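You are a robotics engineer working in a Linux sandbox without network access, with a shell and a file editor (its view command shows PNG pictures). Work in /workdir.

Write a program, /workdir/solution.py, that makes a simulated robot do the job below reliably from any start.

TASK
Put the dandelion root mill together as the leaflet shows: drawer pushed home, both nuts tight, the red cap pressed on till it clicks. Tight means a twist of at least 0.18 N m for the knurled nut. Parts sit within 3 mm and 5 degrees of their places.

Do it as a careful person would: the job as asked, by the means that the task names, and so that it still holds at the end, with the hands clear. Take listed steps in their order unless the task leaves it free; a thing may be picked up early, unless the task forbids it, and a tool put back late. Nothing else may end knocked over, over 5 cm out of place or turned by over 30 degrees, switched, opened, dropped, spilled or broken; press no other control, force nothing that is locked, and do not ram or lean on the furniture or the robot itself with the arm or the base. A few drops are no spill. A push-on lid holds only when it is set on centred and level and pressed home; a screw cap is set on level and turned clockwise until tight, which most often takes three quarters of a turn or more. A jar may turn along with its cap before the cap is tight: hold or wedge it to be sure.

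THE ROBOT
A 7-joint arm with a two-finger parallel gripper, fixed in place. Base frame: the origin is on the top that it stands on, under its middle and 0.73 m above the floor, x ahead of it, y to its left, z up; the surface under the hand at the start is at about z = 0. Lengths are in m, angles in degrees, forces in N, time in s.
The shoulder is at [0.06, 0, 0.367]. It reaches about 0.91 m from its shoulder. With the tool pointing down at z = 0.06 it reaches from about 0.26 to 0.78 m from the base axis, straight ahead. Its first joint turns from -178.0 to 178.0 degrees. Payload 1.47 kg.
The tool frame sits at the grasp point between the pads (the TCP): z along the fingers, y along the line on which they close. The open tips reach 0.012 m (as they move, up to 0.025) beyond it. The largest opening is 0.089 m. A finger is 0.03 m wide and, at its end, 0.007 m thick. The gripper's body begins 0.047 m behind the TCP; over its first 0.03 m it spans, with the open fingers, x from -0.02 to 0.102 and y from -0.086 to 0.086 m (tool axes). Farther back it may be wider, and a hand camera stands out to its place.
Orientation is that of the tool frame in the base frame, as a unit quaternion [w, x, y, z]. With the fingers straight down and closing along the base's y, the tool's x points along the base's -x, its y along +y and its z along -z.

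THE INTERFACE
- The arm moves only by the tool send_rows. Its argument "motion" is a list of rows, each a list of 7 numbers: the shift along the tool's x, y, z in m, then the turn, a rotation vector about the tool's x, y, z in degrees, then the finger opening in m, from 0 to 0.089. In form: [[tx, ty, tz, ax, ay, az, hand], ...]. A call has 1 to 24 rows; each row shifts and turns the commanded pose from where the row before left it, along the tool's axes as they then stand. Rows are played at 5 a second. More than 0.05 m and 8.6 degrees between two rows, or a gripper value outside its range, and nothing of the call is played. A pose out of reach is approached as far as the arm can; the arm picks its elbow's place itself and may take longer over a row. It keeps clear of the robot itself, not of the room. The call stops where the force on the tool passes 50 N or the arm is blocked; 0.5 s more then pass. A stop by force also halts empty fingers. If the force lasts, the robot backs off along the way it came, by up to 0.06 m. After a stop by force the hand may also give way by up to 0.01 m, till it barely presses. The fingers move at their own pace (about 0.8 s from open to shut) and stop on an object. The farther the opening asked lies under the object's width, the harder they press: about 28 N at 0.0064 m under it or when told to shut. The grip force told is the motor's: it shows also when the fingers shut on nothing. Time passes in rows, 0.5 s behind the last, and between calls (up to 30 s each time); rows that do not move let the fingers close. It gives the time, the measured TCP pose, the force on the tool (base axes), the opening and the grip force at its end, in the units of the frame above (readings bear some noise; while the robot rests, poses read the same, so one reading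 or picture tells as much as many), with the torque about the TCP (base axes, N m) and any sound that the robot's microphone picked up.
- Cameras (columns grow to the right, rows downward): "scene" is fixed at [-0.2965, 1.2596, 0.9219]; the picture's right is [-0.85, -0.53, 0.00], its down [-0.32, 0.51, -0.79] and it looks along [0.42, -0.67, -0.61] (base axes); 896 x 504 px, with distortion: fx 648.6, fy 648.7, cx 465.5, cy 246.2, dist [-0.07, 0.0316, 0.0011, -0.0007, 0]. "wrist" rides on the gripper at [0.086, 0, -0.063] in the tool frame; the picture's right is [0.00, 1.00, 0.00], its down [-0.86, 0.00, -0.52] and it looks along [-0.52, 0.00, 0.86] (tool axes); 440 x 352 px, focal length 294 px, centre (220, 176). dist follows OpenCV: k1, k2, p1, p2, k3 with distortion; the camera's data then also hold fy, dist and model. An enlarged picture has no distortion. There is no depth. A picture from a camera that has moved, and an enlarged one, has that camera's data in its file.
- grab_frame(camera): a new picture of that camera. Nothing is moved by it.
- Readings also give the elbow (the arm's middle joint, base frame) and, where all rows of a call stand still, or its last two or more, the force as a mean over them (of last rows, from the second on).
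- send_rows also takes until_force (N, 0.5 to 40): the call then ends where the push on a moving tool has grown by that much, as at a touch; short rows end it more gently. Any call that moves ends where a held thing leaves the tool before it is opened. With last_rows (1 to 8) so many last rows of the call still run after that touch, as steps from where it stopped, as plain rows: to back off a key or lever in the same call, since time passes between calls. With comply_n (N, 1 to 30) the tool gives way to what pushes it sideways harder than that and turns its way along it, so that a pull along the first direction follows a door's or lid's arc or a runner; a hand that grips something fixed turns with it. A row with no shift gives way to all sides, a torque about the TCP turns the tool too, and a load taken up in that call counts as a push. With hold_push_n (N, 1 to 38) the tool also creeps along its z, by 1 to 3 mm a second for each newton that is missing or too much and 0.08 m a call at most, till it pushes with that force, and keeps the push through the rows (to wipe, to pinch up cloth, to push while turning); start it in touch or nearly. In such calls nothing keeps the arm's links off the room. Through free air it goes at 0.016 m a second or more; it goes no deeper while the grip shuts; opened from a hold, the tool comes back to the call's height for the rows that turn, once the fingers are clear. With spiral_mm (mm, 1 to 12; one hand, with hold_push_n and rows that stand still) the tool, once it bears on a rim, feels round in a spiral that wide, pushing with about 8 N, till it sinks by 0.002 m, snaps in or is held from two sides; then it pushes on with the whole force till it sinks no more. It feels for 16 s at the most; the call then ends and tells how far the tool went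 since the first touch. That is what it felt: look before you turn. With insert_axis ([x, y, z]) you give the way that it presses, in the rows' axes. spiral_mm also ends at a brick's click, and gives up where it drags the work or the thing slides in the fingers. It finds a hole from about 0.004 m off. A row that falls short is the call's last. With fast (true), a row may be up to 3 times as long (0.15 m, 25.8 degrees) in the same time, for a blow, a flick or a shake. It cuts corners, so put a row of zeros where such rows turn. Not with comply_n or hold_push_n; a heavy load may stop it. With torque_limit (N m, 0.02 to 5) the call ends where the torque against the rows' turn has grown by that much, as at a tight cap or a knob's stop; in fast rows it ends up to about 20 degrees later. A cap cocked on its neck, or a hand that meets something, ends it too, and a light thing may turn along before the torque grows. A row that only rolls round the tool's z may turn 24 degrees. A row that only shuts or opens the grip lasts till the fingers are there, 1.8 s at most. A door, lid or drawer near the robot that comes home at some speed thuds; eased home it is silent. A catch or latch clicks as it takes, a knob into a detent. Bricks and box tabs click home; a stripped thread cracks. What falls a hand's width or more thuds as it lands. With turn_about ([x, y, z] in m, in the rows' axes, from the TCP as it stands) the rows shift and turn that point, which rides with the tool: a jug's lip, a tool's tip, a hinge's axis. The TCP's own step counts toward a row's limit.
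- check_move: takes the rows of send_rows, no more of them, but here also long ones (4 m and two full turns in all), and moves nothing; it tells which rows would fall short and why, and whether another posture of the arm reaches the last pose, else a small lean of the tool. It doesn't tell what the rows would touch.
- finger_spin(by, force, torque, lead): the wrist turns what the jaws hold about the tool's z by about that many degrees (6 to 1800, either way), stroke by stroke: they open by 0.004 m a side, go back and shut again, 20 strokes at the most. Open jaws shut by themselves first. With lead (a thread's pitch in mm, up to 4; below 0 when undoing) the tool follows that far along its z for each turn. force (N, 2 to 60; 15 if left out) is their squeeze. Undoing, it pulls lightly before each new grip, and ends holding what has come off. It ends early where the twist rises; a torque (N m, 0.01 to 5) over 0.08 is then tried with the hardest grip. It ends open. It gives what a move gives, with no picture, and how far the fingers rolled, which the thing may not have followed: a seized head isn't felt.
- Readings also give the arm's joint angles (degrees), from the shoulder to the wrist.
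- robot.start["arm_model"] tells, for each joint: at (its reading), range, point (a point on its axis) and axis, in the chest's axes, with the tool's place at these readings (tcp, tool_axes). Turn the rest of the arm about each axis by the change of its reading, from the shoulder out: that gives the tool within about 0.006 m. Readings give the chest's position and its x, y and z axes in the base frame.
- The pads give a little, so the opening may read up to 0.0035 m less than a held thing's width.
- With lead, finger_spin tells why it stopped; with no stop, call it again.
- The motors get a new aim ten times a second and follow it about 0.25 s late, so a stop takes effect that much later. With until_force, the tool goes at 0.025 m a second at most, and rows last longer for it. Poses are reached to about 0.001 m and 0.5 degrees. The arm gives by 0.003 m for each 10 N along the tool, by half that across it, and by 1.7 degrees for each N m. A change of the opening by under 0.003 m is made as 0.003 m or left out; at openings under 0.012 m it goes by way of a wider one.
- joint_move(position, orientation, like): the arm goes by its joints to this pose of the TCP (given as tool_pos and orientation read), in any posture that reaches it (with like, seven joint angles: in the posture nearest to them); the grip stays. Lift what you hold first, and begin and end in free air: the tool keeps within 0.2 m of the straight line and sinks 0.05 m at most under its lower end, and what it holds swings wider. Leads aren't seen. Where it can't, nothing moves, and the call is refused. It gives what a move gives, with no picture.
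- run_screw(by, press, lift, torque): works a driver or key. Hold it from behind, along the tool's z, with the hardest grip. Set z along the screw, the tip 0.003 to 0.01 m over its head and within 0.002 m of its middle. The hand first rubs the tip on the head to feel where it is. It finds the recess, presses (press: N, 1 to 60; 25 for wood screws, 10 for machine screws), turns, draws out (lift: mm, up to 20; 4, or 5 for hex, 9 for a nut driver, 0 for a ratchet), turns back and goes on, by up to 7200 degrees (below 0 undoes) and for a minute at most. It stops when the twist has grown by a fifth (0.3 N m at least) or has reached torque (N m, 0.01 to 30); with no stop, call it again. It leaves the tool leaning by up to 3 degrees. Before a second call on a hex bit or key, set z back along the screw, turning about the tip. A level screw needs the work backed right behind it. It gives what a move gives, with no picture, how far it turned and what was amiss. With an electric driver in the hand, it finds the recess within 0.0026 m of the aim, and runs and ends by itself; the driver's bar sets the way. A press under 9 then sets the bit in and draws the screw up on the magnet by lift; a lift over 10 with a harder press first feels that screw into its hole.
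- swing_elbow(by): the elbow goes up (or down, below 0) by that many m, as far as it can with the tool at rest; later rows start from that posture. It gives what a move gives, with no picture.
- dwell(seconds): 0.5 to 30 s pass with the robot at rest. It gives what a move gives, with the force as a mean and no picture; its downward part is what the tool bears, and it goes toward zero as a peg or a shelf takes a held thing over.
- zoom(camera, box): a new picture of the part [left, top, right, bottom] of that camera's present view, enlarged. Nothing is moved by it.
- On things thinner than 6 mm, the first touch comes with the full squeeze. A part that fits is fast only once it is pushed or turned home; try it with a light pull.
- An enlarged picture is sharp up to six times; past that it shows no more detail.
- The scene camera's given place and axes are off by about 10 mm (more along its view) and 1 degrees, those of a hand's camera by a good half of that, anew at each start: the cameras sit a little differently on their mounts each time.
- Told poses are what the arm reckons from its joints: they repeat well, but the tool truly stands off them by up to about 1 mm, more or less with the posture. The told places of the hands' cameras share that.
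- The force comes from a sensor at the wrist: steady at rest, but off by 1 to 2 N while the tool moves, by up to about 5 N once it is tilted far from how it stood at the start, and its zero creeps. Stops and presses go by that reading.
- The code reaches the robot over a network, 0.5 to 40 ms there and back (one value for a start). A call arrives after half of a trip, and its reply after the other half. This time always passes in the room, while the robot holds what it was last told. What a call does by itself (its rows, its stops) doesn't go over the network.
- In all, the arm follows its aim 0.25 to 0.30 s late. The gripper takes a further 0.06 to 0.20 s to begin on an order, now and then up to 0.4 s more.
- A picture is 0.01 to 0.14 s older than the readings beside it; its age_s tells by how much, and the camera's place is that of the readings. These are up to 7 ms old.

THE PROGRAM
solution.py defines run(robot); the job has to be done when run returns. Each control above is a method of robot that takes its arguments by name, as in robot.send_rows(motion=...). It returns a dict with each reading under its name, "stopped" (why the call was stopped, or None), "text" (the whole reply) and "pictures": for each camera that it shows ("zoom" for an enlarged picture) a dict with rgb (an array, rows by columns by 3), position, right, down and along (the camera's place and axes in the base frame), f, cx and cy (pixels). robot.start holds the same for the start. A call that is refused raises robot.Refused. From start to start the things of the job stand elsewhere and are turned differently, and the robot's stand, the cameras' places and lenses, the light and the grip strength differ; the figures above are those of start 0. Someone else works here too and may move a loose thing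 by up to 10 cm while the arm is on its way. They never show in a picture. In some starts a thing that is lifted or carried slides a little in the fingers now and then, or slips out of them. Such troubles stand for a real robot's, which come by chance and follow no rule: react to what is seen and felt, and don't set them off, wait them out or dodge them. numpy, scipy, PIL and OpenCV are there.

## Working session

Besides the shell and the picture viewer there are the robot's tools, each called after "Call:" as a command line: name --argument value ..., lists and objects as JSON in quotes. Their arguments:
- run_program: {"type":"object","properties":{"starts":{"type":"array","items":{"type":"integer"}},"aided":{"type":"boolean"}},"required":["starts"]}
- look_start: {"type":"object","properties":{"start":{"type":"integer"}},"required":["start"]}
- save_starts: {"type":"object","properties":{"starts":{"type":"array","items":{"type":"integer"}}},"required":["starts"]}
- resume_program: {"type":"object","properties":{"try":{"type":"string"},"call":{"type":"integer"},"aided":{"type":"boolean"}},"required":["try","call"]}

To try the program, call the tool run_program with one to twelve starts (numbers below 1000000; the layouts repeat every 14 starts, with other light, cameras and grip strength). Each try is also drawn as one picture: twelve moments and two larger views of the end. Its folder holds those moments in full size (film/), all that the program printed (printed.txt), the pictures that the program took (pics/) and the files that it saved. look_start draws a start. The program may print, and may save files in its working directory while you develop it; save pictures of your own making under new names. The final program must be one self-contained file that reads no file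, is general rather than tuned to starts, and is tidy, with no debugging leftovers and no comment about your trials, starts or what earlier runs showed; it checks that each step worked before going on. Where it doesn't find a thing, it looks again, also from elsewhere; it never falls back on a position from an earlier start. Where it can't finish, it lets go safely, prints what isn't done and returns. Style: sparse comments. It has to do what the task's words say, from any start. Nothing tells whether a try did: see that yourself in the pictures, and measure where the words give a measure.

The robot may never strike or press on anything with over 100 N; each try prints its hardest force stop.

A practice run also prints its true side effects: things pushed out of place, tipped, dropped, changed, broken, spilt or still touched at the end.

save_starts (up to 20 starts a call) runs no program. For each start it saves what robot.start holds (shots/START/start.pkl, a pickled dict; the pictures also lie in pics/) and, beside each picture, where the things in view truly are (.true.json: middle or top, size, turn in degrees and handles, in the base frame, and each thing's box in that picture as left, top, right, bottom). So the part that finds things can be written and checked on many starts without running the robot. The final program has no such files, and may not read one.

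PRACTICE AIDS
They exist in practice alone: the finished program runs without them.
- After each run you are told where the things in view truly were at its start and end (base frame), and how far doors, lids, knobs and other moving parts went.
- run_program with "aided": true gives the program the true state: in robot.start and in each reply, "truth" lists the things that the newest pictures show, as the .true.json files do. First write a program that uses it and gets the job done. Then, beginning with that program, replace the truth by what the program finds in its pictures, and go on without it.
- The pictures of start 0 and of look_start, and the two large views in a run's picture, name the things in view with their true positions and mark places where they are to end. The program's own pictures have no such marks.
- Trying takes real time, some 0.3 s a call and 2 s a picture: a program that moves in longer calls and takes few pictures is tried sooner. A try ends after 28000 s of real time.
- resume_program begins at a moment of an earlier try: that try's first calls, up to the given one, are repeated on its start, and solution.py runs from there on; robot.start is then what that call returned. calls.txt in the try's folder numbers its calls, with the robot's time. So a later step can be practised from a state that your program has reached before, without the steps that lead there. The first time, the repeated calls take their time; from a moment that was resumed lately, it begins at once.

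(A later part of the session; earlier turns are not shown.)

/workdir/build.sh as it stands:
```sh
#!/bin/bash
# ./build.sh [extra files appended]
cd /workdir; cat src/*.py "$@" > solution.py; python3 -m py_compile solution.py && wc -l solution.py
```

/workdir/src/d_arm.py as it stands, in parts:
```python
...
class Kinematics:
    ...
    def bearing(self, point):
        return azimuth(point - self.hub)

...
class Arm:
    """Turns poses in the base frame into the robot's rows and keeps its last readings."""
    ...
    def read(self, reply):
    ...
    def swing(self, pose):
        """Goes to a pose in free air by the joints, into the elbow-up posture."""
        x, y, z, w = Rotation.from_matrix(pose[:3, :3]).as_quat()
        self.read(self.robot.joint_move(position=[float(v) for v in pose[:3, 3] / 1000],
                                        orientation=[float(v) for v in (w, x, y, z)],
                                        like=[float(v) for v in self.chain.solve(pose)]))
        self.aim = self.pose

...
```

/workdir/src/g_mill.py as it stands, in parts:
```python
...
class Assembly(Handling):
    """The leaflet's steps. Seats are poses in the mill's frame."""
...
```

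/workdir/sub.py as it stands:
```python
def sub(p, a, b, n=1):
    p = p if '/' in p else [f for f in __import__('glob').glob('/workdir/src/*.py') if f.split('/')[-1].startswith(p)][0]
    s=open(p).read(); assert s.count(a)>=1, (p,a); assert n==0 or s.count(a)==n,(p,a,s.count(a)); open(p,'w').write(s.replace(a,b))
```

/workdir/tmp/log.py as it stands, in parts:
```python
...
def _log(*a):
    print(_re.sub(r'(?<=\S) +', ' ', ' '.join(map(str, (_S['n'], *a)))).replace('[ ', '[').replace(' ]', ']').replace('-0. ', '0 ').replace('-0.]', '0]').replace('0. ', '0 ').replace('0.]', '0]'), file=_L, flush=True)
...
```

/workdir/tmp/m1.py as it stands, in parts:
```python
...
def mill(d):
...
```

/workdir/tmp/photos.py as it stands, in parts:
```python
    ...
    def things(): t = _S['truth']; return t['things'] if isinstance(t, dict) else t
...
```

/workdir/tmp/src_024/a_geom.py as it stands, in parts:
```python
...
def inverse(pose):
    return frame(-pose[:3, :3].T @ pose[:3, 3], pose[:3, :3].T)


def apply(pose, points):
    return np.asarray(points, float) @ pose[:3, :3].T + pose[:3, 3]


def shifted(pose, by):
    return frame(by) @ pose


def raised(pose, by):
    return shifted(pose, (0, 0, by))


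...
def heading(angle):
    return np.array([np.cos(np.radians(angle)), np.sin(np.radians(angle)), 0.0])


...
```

```bash
cd /workdir && grep -v "elbow send\|elbow joint" runs/028*/log.txt | cut -c1-220
```

```text
319 hover [27.1 2.4 56. 161.3 -7.2 17.5 14.1] [88.6 309.2 107.8] | []
320 high [31.7 0.1 53.1 114.8 -0.4 65.4 9.2] [104. 469.3 339.4] | []
321 swing like [84.6 -0.4 0 115.2 0 65.2 8.6] [31.5 -0.5 52.9 115.2 0.4 65.1 8.5] [104.5 468.2 339.8] | []
322 swing like [84.6 -1.1 0 112.7 0 68.4 8.6] [79.4 -1.1 5.3 112.7 0.1 68.4 8.8] [103.8 467.5 360.1] | []
323 swing like [84.7 11. 0 101.2 0 67.7 8.7] [79. 11.1 6.3 101.2 -1.3 67.8 9.8] [108.9 527.8 339.6] | []
324 swing like [84.6 -15.7 0 131. 0 64.7 8.5] [81.6 -15.6 2.8 131. 0.8 64.6 8.1] [96.8 388.7 339.7] | []
326 away [50.1 12.7 -31.5 116.6 8.3 52.9 -135.8] [530.7 172.7 250.4] | []
327 hover [83.9 1.1 0.7 161.5 0 17.5 8.5] [89.1 309.4 108.8] | []
328 low [83.9 16.9 0.4 159.5 -1.4 3.5 9.4] [89.3 309.3 48.2] | []
330 high [82.9 -0.7 1.8 115.5 0 65. 8.4] [103.7 467. 340.7] | []
331 swing like [84.7 11. 0 101.2 0 67.7 8.7] [82.3 11.1 2.6 101.1 -0.5 67.9 8.9] [108.9 528. 340] | []
332 away [37.2 10.9 -18.2 117.4 4.2 52.4 -133.] [528.8 169.4 250.5] | []
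333 hover [69.7 1.3 14.7 161.5 -1.4 17.3 10.1] [88.8 309.2 107.9] | []
334 high [67.4 -0.5 17.2 115.3 0.1 65.1 8.9] [103.8 467.7 340.3] | []
335 TROUBLE the arm didn't get where it was sent (out of reach)
335 recover
337 hover [66.6 1.5 17.6 161.3 -1.7 17.5 9.7] [89.3 308.9 107.3] | []
338 high [68.4 -0.1 16.2 115. -0.1 65.3 8.5] [104. 468.3 339.2] | []
339 swing like [84.6 -0.4 0 115.2 0 65.2 8.6] [68.4 -0.2 16.2 115. 0 65.4 8.5] [104. 468.3 340.2] | []
340 swing like [84.6 -1.1 0 112.7 0 68.4 8.6] [68.2 -1. 16.3 112.5 0.2 68.6 8.3] [104.1 468. 360.4] | []
341 swing like [84.7 11. 0 101.2 0 67.7 8.7] [82. 11.2 2.9 100.9 -0.5 68.1 8.9] [109. 528. 340.4] | []
342 swing like [84.6 -15.7 0 131. 0 64.7 8.5] [80 -15.5 4.1 130.8 1.3 64.8 7.2] [97.3 389. 340.1] | []
344 away [49.9 12.1 -31.5 117.2 7.9 52.8 -135.6] [529. 169.6 250.9] | []
345 hover [84.3 1.3 0.5 161.5 -0.6 17.4 9.7] [88.2 308.9 107.8] | []
346 low [84.3 17.2 0 159.2 -2.3 3.6 10.9] [88.5 310.2 47.5] | []
348 high [83.8 -0.6 0.9 115.5 -0.2 65.1 9.1] [103.6 466.8 340.2] | []
349 swing like [84.7 11. 0 101.2 0 67.7 8.7] [83.2 11.2 1.7 101. -0.5 67.9 9.4] [108.9 528.2 340] | []
350 away [36.4 11.6 -17.2 116.5 4.4 52.7 -133.4] [531.2 172.2 249.3] | []
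351 hover [69.4 1.3 14.9 161.5 -1.3 17.2 9.5] [89.2 308.9 107.7] | []
352 high [67.1 -0.6 17.5 115.3 0.1 65.1 8.3] [104.3 467.4 340.4] | []
353 TROUBLE the arm didn't get where it was sent (out of reach)
353 recover
355 hover [66.6 1.2 17.5 161.4 -1.4 17.4 9.3] [90.3 309.4 108.7] | []
356 high [68.5 -0.4 16.1 115.1 0 65.1 8.5] [104.3 468.3 340.5] | []
357 swing like [84.6 -0.4 0 115.2 0 65.2 8.6] [68.5 -0.6 16.1 115.4 0.1 65. 8.5] [103.6 467.4 340.5] | []
358 swing like [84.6 -1.1 0 112.7 0 68.4 8.6] [68.3 -1.2 16.2 112.8 0.3 68.2 8.3] [104.4 468. 360] | []
359 swing like [84.7 11. 0 101.2 0 67.7 8.7] [82. 11.2 2.8 100.9 -0.4 68.1 9.] [109.2 528. 339.8] | []
360 swing like [84.6 -15.7 0 131. 0 64.7 8.5] [80 -15.5 4.1 130.8 1.4 64.7 7.4] [97. 389.2 339.7] | []
362 away [50.5 12.2 -32. 117.1 8.3 52.6 -135.7] [529.6 170.9 251.2] | []
363 hover [83.8 1.1 0.8 161.6 -0.7 17.3 9.3] [89. 308.8 108.4] | []
364 low [84.2 17. 0 159.4 -3. 3.6 11.1] [88.3 309.7 48.2] | []
366 high [82.8 -0.6 1.8 115.4 -0.2 65.1 8.6] [104.2 467.1 340.4] | []
367 swing like [84.7 11. 0 101.2 0 67.7 8.7] [82.4 11. 2.7 101.2 -0.8 67.8 9.2] [108.6 527.6 340] | []
368 away [35.9 11.3 -16.7 117. 4. 52.4 -132.7] [530 170.2 249.2] | []
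369 hover [70.6 1.3 13.9 161.6 -0.4 17. 9.1] [88.2 309.2 107.8] | []
370 high [68. -0.4 16.4 115.3 0.3 65.1 8.6] [104.5 467.9 339.6] | []
371 TROUBLE the arm didn't get where it was sent (out of reach)
371 recover
373 hover [60.1 1.4 24. 161.4 -1.4 17.5 9.2] [89.5 309. 108.] | []
374 high [58.3 -0.2 26.3 115. 0.3 65.3 8.2] [103.7 468.2 339.8] | []
375 swing like [84.6 -0.4 0 115.2 0 65.2 8.6] [58.3 -0.3 26.3 115.1 0.3 65.3 8.2] [103.8 467.9 339.7] | []
376 swing like [84.6 -1.1 0 112.7 0 68.4 8.6] [58.1 -1.1 26.3 112.5 0.7 68.6 7.9] [104.1 467.9 360.6] | []
377 swing like [84.7 11. 0 101.2 0 67.7 8.7] [81.9 11.1 2.9 101.1 -0.4 67.9 8.8] [109.2 527.5 339.7] | []
378 swing like [84.6 -15.7 0 131. 0 64.7 8.5] [79.9 -15.9 4.2 131.2 1.5 64.6 7.1] [97.3 387.5 340] | []
380 away [50.3 12.1 -31.8 117. 7.9 52.8 -135.5] [530 170.9 252.3] | []
381 hover [84.7 1.1 -0.1 161.4 -0.7 17.9 9.4] [88.8 308.5 108.4] | []
382 low [84.6 16.9 -0.3 159.2 -1.9 4.2 10.2] [89.2 309.5 48.3] | []
384 high [80.3 -0.1 4.4 114.9 -0.2 65.5 8.9] [103.8 468.2 339.6] | []
385 swing like [84.7 11. 0 101.2 0 67.7 8.7] [80 11.2 5.2 101. -1.3 68. 9.7] [108.9 527.9 340] | []
386 away [34.6 11.4 -15.3 116.9 4.1 52.3 -132.6] [529.7 172.2 248.2] | []
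387 hover [71. 1.5 13.5 161.3 -0.4 17.1 9.] [88.3 310.6 107.6] | []
388 high [68.4 -0.4 16.1 115.3 0.4 64.9 8.4] [104.1 468.5 339.6] | []
389 TROUBLE the arm didn't get where it was sent (out of reach)
389 recover
391 hover [67.8 0.9 16.5 161.6 -1.5 17.6 9.7] [89.6 308.2 109.] | []
392 high [70 -0.6 14.7 115.4 0 65.2 8.8] [103.7 466.7 340.1] | []
393 swing like [84.6 -0.4 0 115.2 0 65.2 8.6] [70 -0.3 14.7 115.2 -0.1 65.2 8.8] [103.8 467.9 340] | []
394 swing like [84.6 -1.1 0 112.7 0 68.4 8.6] [69.8 -1.1 14.8 112.7 0.1 68.3 8.7] [104. 467.9 359.9] | []
395 swing like [84.7 11. 0 101.2 0 67.7 8.7] [81.9 11.3 3.2 100.7 -0.8 68.2 9.6] [108.5 528.2 340.7] | []
396 swing like [84.6 -15.7 0 131. 0 64.7 8.5] [79.9 -15.7 4.3 130.9 1.1 64.8 7.8] [97.1 388.1 340.3] | []
398 away [49.7 12.5 -31. 117. 7.9 52.5 -135.7] [529.5 172.5 248.6] | []
399 hover [84.8 1.3 0.2 161.5 0 17.4 8.6] [87.4 308.4 107.4] | []
400 low [84.4 17.1 0.2 159.3 -0.7 3.7 9.1] [87.9 309.5 47.4] | []
402 high [83.8 -0.4 0.9 115.3 0 65.2 8.4] [102.7 467.7 339.5] | []
403 swing like [84.7 11. 0 101.2 0 67.7 8.7] [83.2 11.2 1.6 101. -0.3 67.8 9.] [109.3 528.4 339.8] | []
404 away [37.5 11.4 -18.5 116.7 4.7 52.7 -133.7] [530.6 170.8 250.6] | []
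405 hover [70.4 1.1 14.1 161.3 -1. 18. 9.5] [88.8 308.4 108.7] | []
406 high [68. -0.5 16.6 115.2 0.1 65.3 8.6] [104.1 467.4 340.3] | []
407 TROUBLE the arm didn't get where it was sent (out of reach)
407 recover
409 hover [71.9 0.7 12.7 161.7 -0.7 17.6 9.4] [88.3 307.9 109.4] | []
410 high [69.5 -0.5 15.2 115.4 0.1 65.2 8.7] [103.2 467.1 340] | []
411 swing like [84.6 -0.4 0 115.2 0 65.2 8.6] [69.4 -0.4 15.2 115.3 0.1 65.1 8.7] [104. 467.7 339.7] | []
412 swing like [84.6 -1.1 0 112.7 0 68.4 8.6] [69.2 -1.2 15.3 112.8 0.3 68.4 8.5] [104.1 467.7 360.1] | []
413 swing like [84.7 11. 0 101.2 0 67.7 8.7] [82.2 11.1 2.7 101.1 -0.6 67.9 9.3] [109.5 527.6 339.8] | []
414 swing like [84.6 -15.7 0 131. 0 64.7 8.5] [80.3 -15.7 3.9 131. 1.1 64.6 7.8] [97.3 388.7 339.9] | []
416 away [50.2 12.7 -31.6 116.7 8.4 53. -135.8] [529.5 173. 249.9] | []
417 hover [84.3 1. 0.6 161.5 0.1 17.6 8.8] [87.7 308.6 108.5] | []
418 low [84.1 16.9 0.4 159.4 -1. 3.8 9.5] [88.1 309.2 48.4] | []
420 high [83.6 -0.4 1. 115.3 0.1 65.2 8.6] [103.4 467.5 340] | []
421 swing like [84.7 11. 0 101.2 0 67.7 8.7] [83. 11.2 1.8 100.9 -0.3 68. 8.8] [109.3 527.9 339.9] | []
422 away [37.6 11.3 -18.3 117.1 4.6 52.2 -133.1] [529.5 171.8 249.] | []
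423 hover [70.5 1.4 14. 161.4 -1.1 17.1 9.7] [88.4 309.8 107.6] | []
424 high [68.1 -0.4 16.5 115.3 0.1 64.9 8.7] [103.8 468.3 339.6] | []
425 TROUBLE the arm didn't get where it was sent (out of reach)
425 recover
427 hover [60.5 1.1 23.7 161.6 -1.4 17.5 9.6] [89.5 307.9 108.3] | []
428 high [62.5 -0.4 22.1 115.2 0.2 65.3 8.6] [103.5 467.6 340.1] | []
429 swing like [84.6 -0.4 0 115.2 0 65.2 8.6] [62.5 -0.2 22.2 115. 0.1 65.3 8.7] [103.6 468.6 339.8] | []
430 swing like [84.6 -1.1 0 112.7 0 68.4 8.6] [62.3 -1. 22.2 112.5 0.5 68.5 8.5] [103.7 468.5 360.3] | []
431 swing like [84.7 11. 0 101.2 0 67.7 8.7] [82.7 11.1 2.2 101.1 -0.5 67.9 9.2] [109. 527.5 339.8] | []
432 swing like [84.6 -15.7 0 131. 0 64.7 8.5] [80.8 -15.6 3.5 130.8 0.9 64.9 7.9] [97.1 388.7 340.5] | []
434 away [49.3 12.4 -30.8 117. 8.3 52.5 -135.8] [529.8 172.3 249.3] | []
435 hover [84.1 1.3 0.7 161.4 0 17.3 8.9] [87.9 309.6 107.6] | []
436 low [84. 17.1 0.4 159.3 -1.3 3.5 9.7] [88.6 309.9 47.6] | []
438 high [83.7 -0.6 1. 115.6 0 64.9 8.6] [103.5 467.1 339.5] | []
439 swing like [84.7 11. 0 101.2 0 67.7 8.7] [83.1 11.1 1.8 101.1 -0.3 67.8 8.9] [108.8 527.9 340.1] | []
440 away [37.4 11.2 -18.3 116.9 4.5 52.6 -132.9] [529.9 170.5 250.5] | []
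441 hover [70.7 1.1 13.7 161.4 -1.4 17.5 9.8] [89.2 309.6 108.9] | []
442 high [68.3 -0.5 16.2 115.3 0 65.2 8.7] [104.4 467.5 340] | []
443 TROUBLE the arm didn't get where it was sent (out of reach)
443 recover
445 hover [60.8 1.2 23.6 161.6 -2.1 17.3 10.4] [88.2 308.3 108.3] | []
446 high [59.1 -0.4 25.5 115.2 0.4 65.4 8.4] [103.1 467.3 340.1] | []
447 swing like [84.6 -0.4 0 115.2 0 65.2 8.6] [59.1 -0.3 25.4 115.1 0.3 65.3 8.4] [103.7 468.1 340.2] | []
448 swing like [84.6 -1.1 0 112.7 0 68.4 8.6] [58.9 -1.1 25.5 112.6 0.7 68.5 8.1] [103.9 467.8 360.7] | []
449 swing like [84.7 11. 0 101.2 0 67.7 8.7] [82.3 11.4 2.5 100.5 -0.5 68.4 9.1] [109.1 528.2 340.4] | []
450 swing like [84.6 -15.7 0 131. 0 64.7 8.5] [80.3 -15.7 3.9 131. 1.2 64.6 7.5] [96.9 388.3 340] | []
452 away [50.1 12.3 -31.8 117. 8.2 52.8 -135.9] [530.1 170.2 250.8] | []
453 hover [84.5 0.9 0 161.8 0.2 17.2 8.5] [89.2 308.2 108.5] | []
454 low [84.3 17. 0.3 159.6 -0.4 3.3 9.1] [88.7 309. 48.1] | []
456 high [80.1 -0.6 4.5 115.4 0.1 65. 8.6] [104.1 467.3 340.4] | []
457 swing like [84.7 11. 0 101.2 0 67.7 8.7] [79.8 11. 5.3 101.3 -1. 67.7 9.5] [109.2 527.6 340.3] | []
458 away [34.4 11.2 -15. 116.7 3.5 52.8 -132.5] [530 171.6 250.8] | []
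459 hover [70.1 1.1 14.3 161.5 -1.6 17.5 9.9] [89.1 308.5 108.4] | []
460 high [67.9 -0.4 16.8 115.2 -0.1 65.2 8.7] [103.7 467.7 340.2] | []
461 TROUBLE the arm didn't get where it was sent (out of reach)
461 recover
463 hover [75.2 1. 9.4 161.7 -0.8 17.4 9.6] [88.1 307.2 108.] | []
464 high [72.6 -0.4 12.1 115.3 0 65.2 8.9] [103.1 467.1 339.3] | []
465 swing like [84.6 -0.4 0 115.2 0 65.2 8.6] [72.6 -0.4 12.1 115.1 0 65.3 8.8] [103.8 467.7 340.2] | []
466 swing like [84.6 -1.1 0 112.7 0 68.4 8.6] [72.4 -1. 12.2 112.5 0.1 68.5 8.6] [104.2 468. 360] | []
467 swing like [84.7 11. 0 101.2 0 67.7 8.7] [82.1 11.2 2.7 100.8 -0.3 68.1 9.1] [109.4 527.9 340.1] | []
468 swing like [84.6 -15.7 0 131. 0 64.7 8.5] [80.2 -15.6 4. 130.8 1.4 64.8 7.6] [96.5 388.7 340.2] | []
470 away [49. 12.3 -30.3 116.7 7.8 52.6 -135.5] [531.4 172.9 251.6] | []
471 hover [83.7 1.1 0.7 161.4 -0.3 17.5 8.5] [90.3 308.5 108.4] | []
472 low [83.7 17.2 0.2 159.2 -1.9 3.8 9.6] [90.8 309.6 47.4] | []
474 high [83.5 -0.3 1.2 115.1 -0.1 65.3 8.5] [104. 467.7 340.1] | []
475 swing like [84.7 11. 0 101.2 0 67.7 8.7] [82.9 11. 2. 101.2 -0.5 67.8 8.9] [108.7 527.4 339.9] | []
476 away [37.8 11.3 -18.8 117.2 4.7 52.5 -133.1] [528.8 170.3 248.7] | []
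477 hover [70.6 1.5 14.1 161.1 -0.7 17.7 9.6] [87.4 309.8 107.7] | []
478 high [68. -0.3 16.5 115.1 0.2 65.1 8.7] [104. 468.8 339.7] | []
479 TROUBLE the arm didn't get where it was sent (out of reach)
479 recover
481 hover [65.6 1.4 18.4 161.4 -1.9 17.3 9.7] [90.8 309.8 108.] | []
482 high [63.6 -0.5 20.9 115.3 0.1 65.1 8.4] [104.6 467.6 340.1] | []
483 swing like [84.6 -0.4 0 115.2 0 65.2 8.6] [63.7 -0.4 21. 115.2 0 65.1 8.6] [103.8 468.5 339.9] | []
484 swing like [84.6 -1.1 0 112.7 0 68.4 8.6] [63.5 -1.2 21.1 112.7 0.4 68.3 8.3] [103.6 468.2 360.3] | []
485 swing like [84.7 11. 0 101.2 0 67.7 8.7] [82.1 11.2 2.8 101. -0.5 67.9 9.1] [109.3 528.1 340.1] | []
486 swing like [84.6 -15.7 0 131. 0 64.7 8.5] [80.2 -15.7 4. 131. 1.3 64.7 7.5] [96.8 388.1 339.6] | []
488 away [49.8 12.5 -31.2 116.8 8.4 52.7 -136.1] [530.5 172.9 250.5] | []
489 hover [84.5 1.4 0.1 161.1 -0.3 17.7 8.7] [88.9 309.7 107.9] | []
490 low [84.3 17. 0 159.2 -1.3 3.9 9.3] [89.7 309.8 48.1] | []
492 high [80.1 -0.4 4.6 115.2 -0.1 65.2 8.5] [103.9 467.9 340.4] | []
493 swing like [84.7 11. 0 101.2 0 67.7 8.7] [79.8 11.3 5.4 100.9 -1.2 68. 9.4] [109.1 528.4 340.2] | []
494 away [34.2 10.9 -15.1 117.4 3.8 52.4 -132.9] [528.1 168.7 248.8] | []
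495 hover [69.5 1.2 15.1 161.6 -0.3 17.2 9.2] [87.6 309.2 108.] | []
496 high [67. -0.6 17.5 115.5 0.4 65. 8.5] [103.4 467.2 340.1] | []
497 TROUBLE the arm didn't get where it was sent (out of reach)
497 recover
499 end t 1267.8 real 272
```

```bash
cd /workdir && ./py - <<'P'
from sub import sub
sub('e','''That is done with the upper arm upright, where the hand stays put."""''','''It starts with the upper arm upright, where the hand swings least."""''')
sub('e','''                arm.swing(high)
''','''                arm.swing(shifted(high, 55 * heading(arm.chain.bearing(high[:3, 3]))))
''')
sub('e','''        for pose in path:
            floor =''','''        rooms = [min(15.0, self.room(raised(pose, 400), gap, hold=hold)) for pose in path]
        for pose, room in zip(path, rooms):
            floor =''')
sub('e','gap, hold=hold) < 14:','gap, hold=hold) < room - 1:')
sub('e','''        return path + stops[-1:], max(lifts) < 330 and all(''','''        free = max(lifts) < 330 and min(rooms) > min(rooms[0], rooms[-1]) - 1
        return path + stops[-1:], free and all(''')
P
cat > tmp/drop.py <<'P'

# ======== dev fault injection
_RNG = None; _DROP = dict(armed=False, done=set())
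_lift = Assembly.lift
def _lift2(self):
    global _RNG
    if _RNG is None: _RNG = np.random.default_rng(int(abs(self.mount[:3, 3].sum()) * 1e4))
    _lift(self); t = self.held
    if t not in _DROP['done']:
        _DROP['done'].add(t); _DROP['armed'] = _RNG.random() < _CHANCE.get(t.kind.name, 0.5)
Assembly.lift = _lift2
_send = Arm.send
def _send2(self, rows, **options):
    if not (_DROP['armed'] and len(rows) > 5 and not options): return _send(self, rows, **options)
    _DROP['armed'] = False; k = int(_RNG.integers(3, min(14, len(rows) - 2))); A = _S['A']
    motion = [[float(v) for v in (*row, (self.opening if j < k else min(89, self.opening + 25)) / 1000)] for j, row in enumerate(rows[:k + 3])]
    self.read(self.robot.send_rows(motion=motion)); self.aim = self.pose; _send(self, [[0] * 6])
    _log('DROPPED', A.held.kind.name, apply(inverse(A.mill.pose), self.pose[:3, 3])); self.stopped = 'dropped'
Arm.send = _send2
_find = Assembly.find
_NM = {'hopper': 'mill hopper', 'bridge': 'bearing bridge', 'nut': 'knurled nut', 'collar': 'spacer collar', 'cap': 'spindle cap', 'crank': 'mill crank', 'spindle': 'burr spindle', 'ring burr': 'ring burr', 'drawer': 'grounds drawer'}
def _find2(self, things, near=None):
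    _find(self, things, near)
    if len(things) == 1:
        self.robot.grab_frame(camera='scene'); t = _S.get('truth') or []; t = t['things'] if isinstance(t, dict) else t
        for x in t:
            if x['name'] == _NM.get(things[0].kind.name): _log('    truth', apply(inverse(self.mill.pose), np.array(x['centre']) * 1000), 'tilt', x.get('tilt'), '| mine', None if things[0].pose is None else apply(inverse(self.mill.pose), things[0].middle))
Assembly.find = _find2
_CHANCE = {'spindle': 0.8, 'hopper': 0.7, 'bridge': 0.7, 'ring burr': 0.7, 'nut': 0.25, 'drawer': 0.5}
P
./build.sh tmp/log.py tmp/drop.py
```

```text
1957 solution.py
```

Call:
run_program --starts '[1,5,8,9,12,13]' --aided true

```text
start 1: the simulator could not run this start; take another

start 5: the simulator could not run this start; take another

start 8: the program ran to its end; ended at 779 s after 494 calls; force stops 7, the hardest at 72 N; side effects: none; picture: runs/029_start8/film.png
truly, at the start (base frame, m): grounds drawer middle [0.26, 0.197, 0.024], turned 49.0 degrees; ring burr middle [0.708, 0.286, 0.011], turned 110.0 degrees; burr spindle middle [0.592, 0.387, 0.073], turned -8.0 degrees; mill hopper middle [0.155, 0.322, 0.023], turned 87.0 degrees; bearing bridge middle [0.516, 0.122, 0.01], turned 40.0 degrees; spacer collar middle [0.2, 0.452, 0.008], turned 154.0 degrees; mill crank middle [0.733, 0.38, 0.017], turned -151.0 degrees; knurled nut middle [0.429, 0.177, 0.008], turned 67.0 degrees; knurled nut middle [0.645, 0.254, 0.008], turned 45.0 degrees; spindle cap middle [0.29, 0.41, 0.009], turned -101.0 degrees; spindle holder middle [0.592, 0.387, 0.01], turned -8.0 degrees
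truly, at the end (base frame, m): grounds drawer middle [0.421, 0.353, 0.034], turned 0.0 degrees; ring burr middle [0.42, 0.372, 0.085], turned -120.0 degrees; burr spindle middle [0.438, 0.351, 0.124], turned 68.0 degrees; mill hopper middle [0.155, 0.322, 0.023], turned 87.0 degrees; bearing bridge middle [0.516, 0.122, 0.01], turned 40.0 degrees; spacer collar middle [0.2, 0.452, 0.008], turned 154.0 degrees; mill crank middle [0.733, 0.38, 0.017], turned -151.0 degrees; knurled nut middle [0.373, 0.213, 0.008], turned 71.0 degrees; knurled nut middle [0.646, 0.249, 0.008], turned 43.0 degrees; spindle cap middle [0.29, 0.41, 0.009], turned -101.0 degrees; leaf sign middle [-0.085, 0.415, 0.038], turned 0.0 degrees; root sign middle [-0.085, 0.359, 0.038], turned 0.0 degrees; flower sign middle [-0.025, 0.415, 0.038], turned 0.0 degrees; lettuce sign middle [-0.025, 0.359, 0.038], turned 0.0 degrees; sign holder middle [-0.055, 0.387, 0.01], turned 0.0 degrees; tasting leaflet middle [-0.339, 0.604, 0.133], turned 0.0 degrees
the ring burr: the arm didn't get where it was sent (dropped)
the spindle: the arm didn't get where it was sent (dropped)
the spindle: the spindle didn't go down on its seat
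the spindle: the spindle isn't on its seat
the spindle: the arm didn't get where it was sent (stopped in row 21: the force on the tool passed its limit at 68 N (the readings are from after the stop); the commanded pose is now the measured one)
the spindle: the arm didn't get where it was sent (stopped in row 12: the force on the tool passed its limit at 66 N (the readings are from after the stop); the commanded pose is now the measured one)
the spindle: the arm didn't get where it was sent (stopped in row 12: the force on the tool passed its limit at 69 N (the readings are from after the stop); the commanded pose is now the measured one)
the spindle: the arm didn't get where it was sent (stopped in row 12: the force on the tool passed its limit at 63 N (the readings are from after the stop); the commanded pose is now the measured one)
the spindle: the arm didn't get where it was sent (stopped in row 12: the force on the tool passed its limit at 52 N (the readings are from after the stop); the commanded pose is now the measured one)
the spindle: the arm didn't get where it was sent (stopped in row 12: the force on the tool passed its limit at 72 N (the readings are from after the stop); the commanded pose is now the measured one)
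the spindle: the arm didn't get where it was sent (stopped in row 12: the force on the tool passed its limit at 66 N (the readings are from after the stop); the commanded pose is now the measured one)
Not done: the spindle; the hopper; the bridge; the left nut; the left nut run down; the right nut; both nuts tight; the collar; the crank; the cap; the cap pressed on; the crank in line with the bridge

start 9: the simulator could not run this start; take another

start 12: the simulator could not run this start; take another

start 13: the simulator could not run this start; take another
```

```bash
cd /workdir && wc -l src/*.py && cat build.sh && cat brief.sh && ls runs | tail -20
```

```text
  273 src/a_geom.py
  222 src/b_models.py
  304 src/c_vision.py
  148 src/d_arm.py
  256 src/e_bench.py
  216 src/f_hands.py
  380 src/g_mill.py
 1799 total
#!/bin/bash
# ./build.sh [extra files appended]
cd /workdir; cat src/*.py "$@" > solution.py; python3 -m py_compile solution.py && wc -l solution.py
#!/bin/bash
# ./brief.sh run : the log without its routine lines
grep -vE "inspect True pic [0-9]+ share (0\.[7-9]|1\.)[^F]*$|  grip |lowered|F!$|nut pic [0-9]+ share (0\.[7-9]|1\.)|seen pic [0-9]+ share (0\.[7-9]|1\.)|tip pic [0-9]+ share (0\.[7-9]|1\.)|mill pic [0-9]+ share (0\.[6-9]|1\.)|hold True pic [0-9]+ share (0\.[7-9]|1\.)[0-9]+ \[[^]]*\] turn \[-?0(\.[0-9])? -?0(\.[0-9])? -?0(\.[0-9])?\]|fingers rolled: [0-9.]+ \| strokes: [0-9]+$" /workdir/runs/$1*/log.txt | cut -c1-${2:-210}
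022_start20
023_start24
024_start28
024_start29
024_start30
024_start31
024_start32
024_start33
024_start34
024_start35
025_start34
026_start31
027_start30
028_start30
029_start1
029_start12
029_start13
029_start5
029_start8
029_start9
```

```bash
cd /workdir && cat src/f_hands.py
```

```text
# ---------------------------------------------------------------- taking things up and setting them down

HOVER, WIDE = 80.0, 60.0


class Handling(Bench):
    """Takes things up, keeps track of how they sit in the fingers, and puts them aside."""

    def grasp_pose(self, pose, grip, side, pitch):
        """The tool's pose on a thing; when it is pitched, the fingers' low corner takes the tips' place."""
        side += yaw_of(pose)
        tips = apply(pose, grip.point) + heading(side) * (grip.offset - pitch / 4) + UP * 15 * abs(np.sin(np.radians(pitch)))
        return tool_down(tips, side, pitch) @ at(z=-tip_depth(grip.width))

    def clear_way(self, thing, tool, opening):
        """The hand's room on its way in to a pose, where the arm can follow that way."""
        way = [tool @ at(z=-back) for back in (0, HOVER / 2, HOVER)]
        if any(self.arm.chain.solve(pose) is None for pose in way[::2]):
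            return -1.0
        return min(self.room(pose, gap, [thing, thing.base]) for pose, gap in zip(way, (opening, opening, max(opening, WIDE))))

    def best_grasp(self, thing, grips, pitches=None, suits=lambda hold, grip: True):
        """The handiest free way to grip a thing, as grip, side and pitch."""
        def effort(option):
            roll = self.arm.chain.roll(self.grasp_pose(thing.pose, *option))
            return 4 * abs(option[2]) + 0.2 * abs(wrap(roll - 50 * thing.misses)) + max(0, abs(roll) - 90) + 10 * grips.index(option[0])

        best = (1.5, None)
        for option in sorted(((g, side, pitch) for g in grips for side in g.sides for pitch in pitches or g.pitches), key=effort):
            tool, grip = self.grasp_pose(thing.pose, *option), option[0]
            if self.room(tool, grip.opening, [thing, thing.base]) < best[0] or not grip.fits(thing.model, inverse(tool) @ thing.pose):
                continue
            room = self.clear_way(thing, tool, grip.opening)
            if room > best[0] and suits(inverse(tool) @ thing.pose, grip):
                best = (room, option)
            if best[0] > 12:
                break
        return best[1]

    def inspect(self, thing):
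        """Measures a thing from close by; tells whether it is about where it was thought to be."""
        view = self.picture(thing.model, thing.pose, 16)
        others = self.surroundings([thing, thing.rider])
        merit, pose, kind = self.identify(thing, [Plan(view, thing.middle, thing.model.radius + 40)], others)
        if merit < 0.45:
            pose, kind = thing.pose, thing.kind
        pose, share = max((fit(kind.model, pose @ at(*off), [view], 1.5, kind.freedom, others) for off in crosswise(4)), key=SHARE)
        if merit < 0.45 and share < 0.75:
            return False
        if kind is thing.kind:
            middle = kind.model.middle * (kind.period == 180)
            turned = wrap(yaw_of(pose) - yaw_of(thing.pose), kind.period) if kind.period else 0.0
            pose = at(*apply(pose, middle), yaw_of(thing.pose) + turned) @ frame(-middle)
        thing.pose, thing.kind = pose, kind
        return True

    def locate(self, thing):
        if thing.pose is None:
            self.find([thing.base], thing.base.near)
        if thing.pose is None:
            raise Lost(f"the {thing.kind.name} wasn't found")

    def take(self, thing, option):
        """Grips a thing and lifts it, unless a close look shows it otherwise than thought; tells whether it did."""
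        kind, before = thing.kind, thing.pose
        self.travel(self.grasp_pose(before, *option) @ at(z=-HOVER))
        self.arm.fingers(max(option[0].opening, WIDE))
        if before[2, 3] < 30 and not self.inspect(thing.base):
            thing.misses += 1
            thing.base.lose(thing.middle)
            return False
        if thing.kind is not kind or apart(before, thing.pose) > 8 or abs(wrap(yaw_of(thing.pose) - yaw_of(before))) > 8:
            return False
        self.close_on(thing, self.grasp_pose(thing.pose, *option), option[0])
        self.lift()
        return True

    def close_on(self, thing, tool, grip):
        arm = self.arm
        arm.fingers(grip.opening)
        above = thing.kind.height - grip.point[2] + 8
        reached = arm.move(tool @ at(z=-max(above, 30)), step=15) and arm.move(tool, step=2.5, until_force=5)
        if reached or apart(arm.pose, tool) < 2.5:
            arm.fingers(grip.width - 8)
            if -5 < arm.gap - grip.width < 3:
                self.held, self.hold, self.width = thing, inverse(arm.pose) @ thing.pose, grip.width
                self.hold[1, 3] = (inverse(tool) @ thing.pose)[1, 3]
                return thing.leave_base()
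            arm.fingers(grip.opening)
        arm.move(arm.aim @ at(z=-HOVER), step=15)
        thing.misses += 1
        raise Trouble(f"the {thing.kind.name} wasn't gripped")

    def holding(self):
        return self.held is not None and self.arm.gap > max(self.width - 6, 1.5)

    def lift(self):
        """Raises the held thing a little, and draws it out sideways if it lies under the robot's stand."""
        arm, thing = self.arm, self.held
        start = raised(arm.aim, 25 if thing.kind is SPINDLE else 8)
        out = unit((thing.middle - np.clip(thing.middle, (-100, -100, 0), (100, 180, 0))) * (1, 1, 0))
        for way in range(0, 100, 10):
            end = shifted(start, out * way)
            if all(clearance(thing.model, raised(end, up) @ self.hold, STAND, np.eye(4)) > 8 for up in (20, 45, 70)):
                break
        if not arm.follow([start, end], step=6):
            raise Trouble(f"the {thing.kind.name} didn't come up ({arm.stopped})")

    def check_hold(self):
        """Measures how the held thing sits in the fingers, where it may have slid or turned; tells whether it was made out."""
        thing, tool = self.held, self.arm.pose
        if not self.holding():
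            raise Trouble(f"the {thing.kind.name} slipped out of the fingers")
        pose, others = tool @ self.hold, self.surroundings([thing])
        view = self.picture(thing.model, pose, 12)
        pinch = tool @ at(z=tip_depth(self.width) - 6)

        def fitted(guess, slide, turn, reach, spreads):
            moved = pinch @ frame(slide, (0, turn, 0)) @ inverse(pinch)
            return fit(thing.model, moved @ guess, [view], reach, spreads, others, pinch)

        best, share = max((fitted(pose, (x, y, 0), 0, 2, (2, 2, 0.3, 0.3, 0.7, 1))
                           for x, y in crosswise(1.8) + [(-4, 0), (4, 0)]), key=SHARE)
        if share < 0.85:
            slides = [(0, 0, z) for z in range(0, 37 if thing.kind is SPINDLE else 13, 4)] + [(-5, 0, 3), (5, 0, 3)]
            slid = [fitted(best, slide, turn, 3, (4, 1, 4, 0.5, 8, 0.5)) for slide in slides for turn in (0, -8, 8)]
            loose, loose_share = max(slid, key=SHARE)
            if loose_share > share + 0.1:
                best, share = loose, loose_share
        if share > 0.5:
            self.hold = inverse(tool) @ best
        return share > 0.5

    def let_go(self, back=HOVER):
        """Opens the fingers a little and draws them off the thing."""
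        arm, thing = self.arm, self.held
        thing.pose = arm.pose @ self.hold
        self.held = None
        arm.fingers(self.width + 9)
        arm.move(arm.aim @ at(z=-back), step=12)
        arm.rest()

    def free_spots(self, thing, reach=600):
        """Poses on the bench in front of the mill, away from other things, with the nearest to the thing first."""
        chain, middle, kind = self.arm.chain, thing.model.middle * (1, 1, 0), thing.kind
        places = apply(self.mill.pose, [(x, y, 0) for x in range(-270, 331, 30) for y in range(-280, 61, 30)])
        places = [p for p in places if 290 < np.linalg.norm(p - chain.hub) < reach]
        keep_off = self.fixtures + self.bodies([thing]) + [(DRAWER_WAY, self.mill.pose)] * (not self.drawer.fitted)
        next_sides = [grip.sides[0] for grip in (*kind.rightings, *kind.grips)] if kind is not kind.part and kind.period else []
        yaws = [yaw for yaw in range(0, 360, 15) if all(abs(wrap(yaw + side)) < 100 for side in next_sides)]
        for margin in (45, 25):
            for place in sorted(places, key=lambda p: np.linalg.norm(p - thing.middle)):
                poses = [at(*place[:2], 0, chain.bearing(place) + yaw) @ frame(-middle) for yaw in yaws]
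                pose = min(poses, key=lambda p: abs(chain.roll(p @ inverse(self.hold))))
                if min(clearance(thing.model, pose, *other) for other in keep_off) > margin:
                    yield pose

    def set_down(self, tool, back=HOVER):
        """Lowers the held thing from just above a pose till it touches, and lets go unless that came too soon."""
        arm = self.arm
        if arm.move(raised(tool, 6), step=4, until_force=4):
            arm.move(raised(tool, -4), step=1, until_force=3)
        if arm.pose[2, 3] - tool[2, 3] > 12:
            self.fixtures.append((UNKNOWN, at(*apply(arm.pose @ self.hold, self.held.model.middle)[:2])))
            raise Trouble(f"something lies where the {self.held.kind.name} was to go")
        self.let_go(back)

    def put_aside(self):
        """Sets the held thing down on a free spot within easy reach."""
        thing = self.held
        for pose in self.free_spots(thing):
            if self.clear_way(thing, pose @ inverse(self.hold), self.width + SLACK) > 12:
                self.travel(raised(pose, 30) @ inverse(self.hold))
                self.check_hold()
                self.set_down(pose @ inverse(self.hold))
                thing.pose = upright(thing.pose)
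                return
        raise Trouble(f"there is no free spot for the {thing.kind.name}")

    def stand_up(self, grip):
        """Turns the held, fallen thing past its tipping point and lets it settle on a free spot."""
        thing, chain = self.held, self.arm.chain
        turned = tool_down((0, 0, 0), 0) @ frame(turn=grip.turn)
        body, tips = apply(turned @ self.hold, thing.model.cloud), apply(turned, hand(round(self.width + 9)).cloud)
        turned = shifted(turned, -body.mean(0) * (1, 1, 0) - UP * min(body[:, 2].min(), tips[:, 2].min() - 1.5))
        for pose in self.free_spots(thing, 680):
            place = apply(pose, thing.model.middle) * (1, 1, 0)
            spot = at(*place, chain.bearing(place))
            above, tool = spot @ tool_down((-60, 0, 110), 0), spot @ turned
            way = [above, tool] + [raised(tool @ at(z=-25), up) for up in (0, 50, 100)]
            if all(chain.solve(p) is not None and self.room(p, self.width + 9, [thing]) > 20 for p in way):
                self.travel(above)
                self.travel(raised(tool, 25))
                self.set_down(tool, 25)
                thing.lose(place)
                return self.travel(raised(above, 80))
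        raise Trouble(f"there is no room to stand the {thing.kind.name} up")

    def shift(self, thing, hemmed_in=False):
        """Moves a thing to a free spot, with a leaning hand if need be; where that has no room, its neighbour goes first."""
        for _ in range(5):
            self.locate(thing)
            grips = (thing.kind.spare_grips + thing.kind.grips) * (thing.base is thing)
            option = self.best_grasp(thing, grips, LEANS) or self.best_grasp(thing, [c for g in grips for c in g.cramped()], LEANS)
            if option is not None and self.take(thing, option):
                return self.put_aside()
            if option is None:
                movable = [t for t in self.loose if t is not thing and t.pose is not None and t.kind.grips and not t.fitted]
                gaps = [clearance(thing.model, thing.pose, t.model, t.pose) for t in movable]
                if hemmed_in or min(gaps, default=FAR) > 50:
                    thing.base.lose(thing.middle)
                    break
                return self.shift(movable[int(np.argmin(gaps))], True)
        raise Trouble(f"the {thing.kind.name} can't be reached")
```

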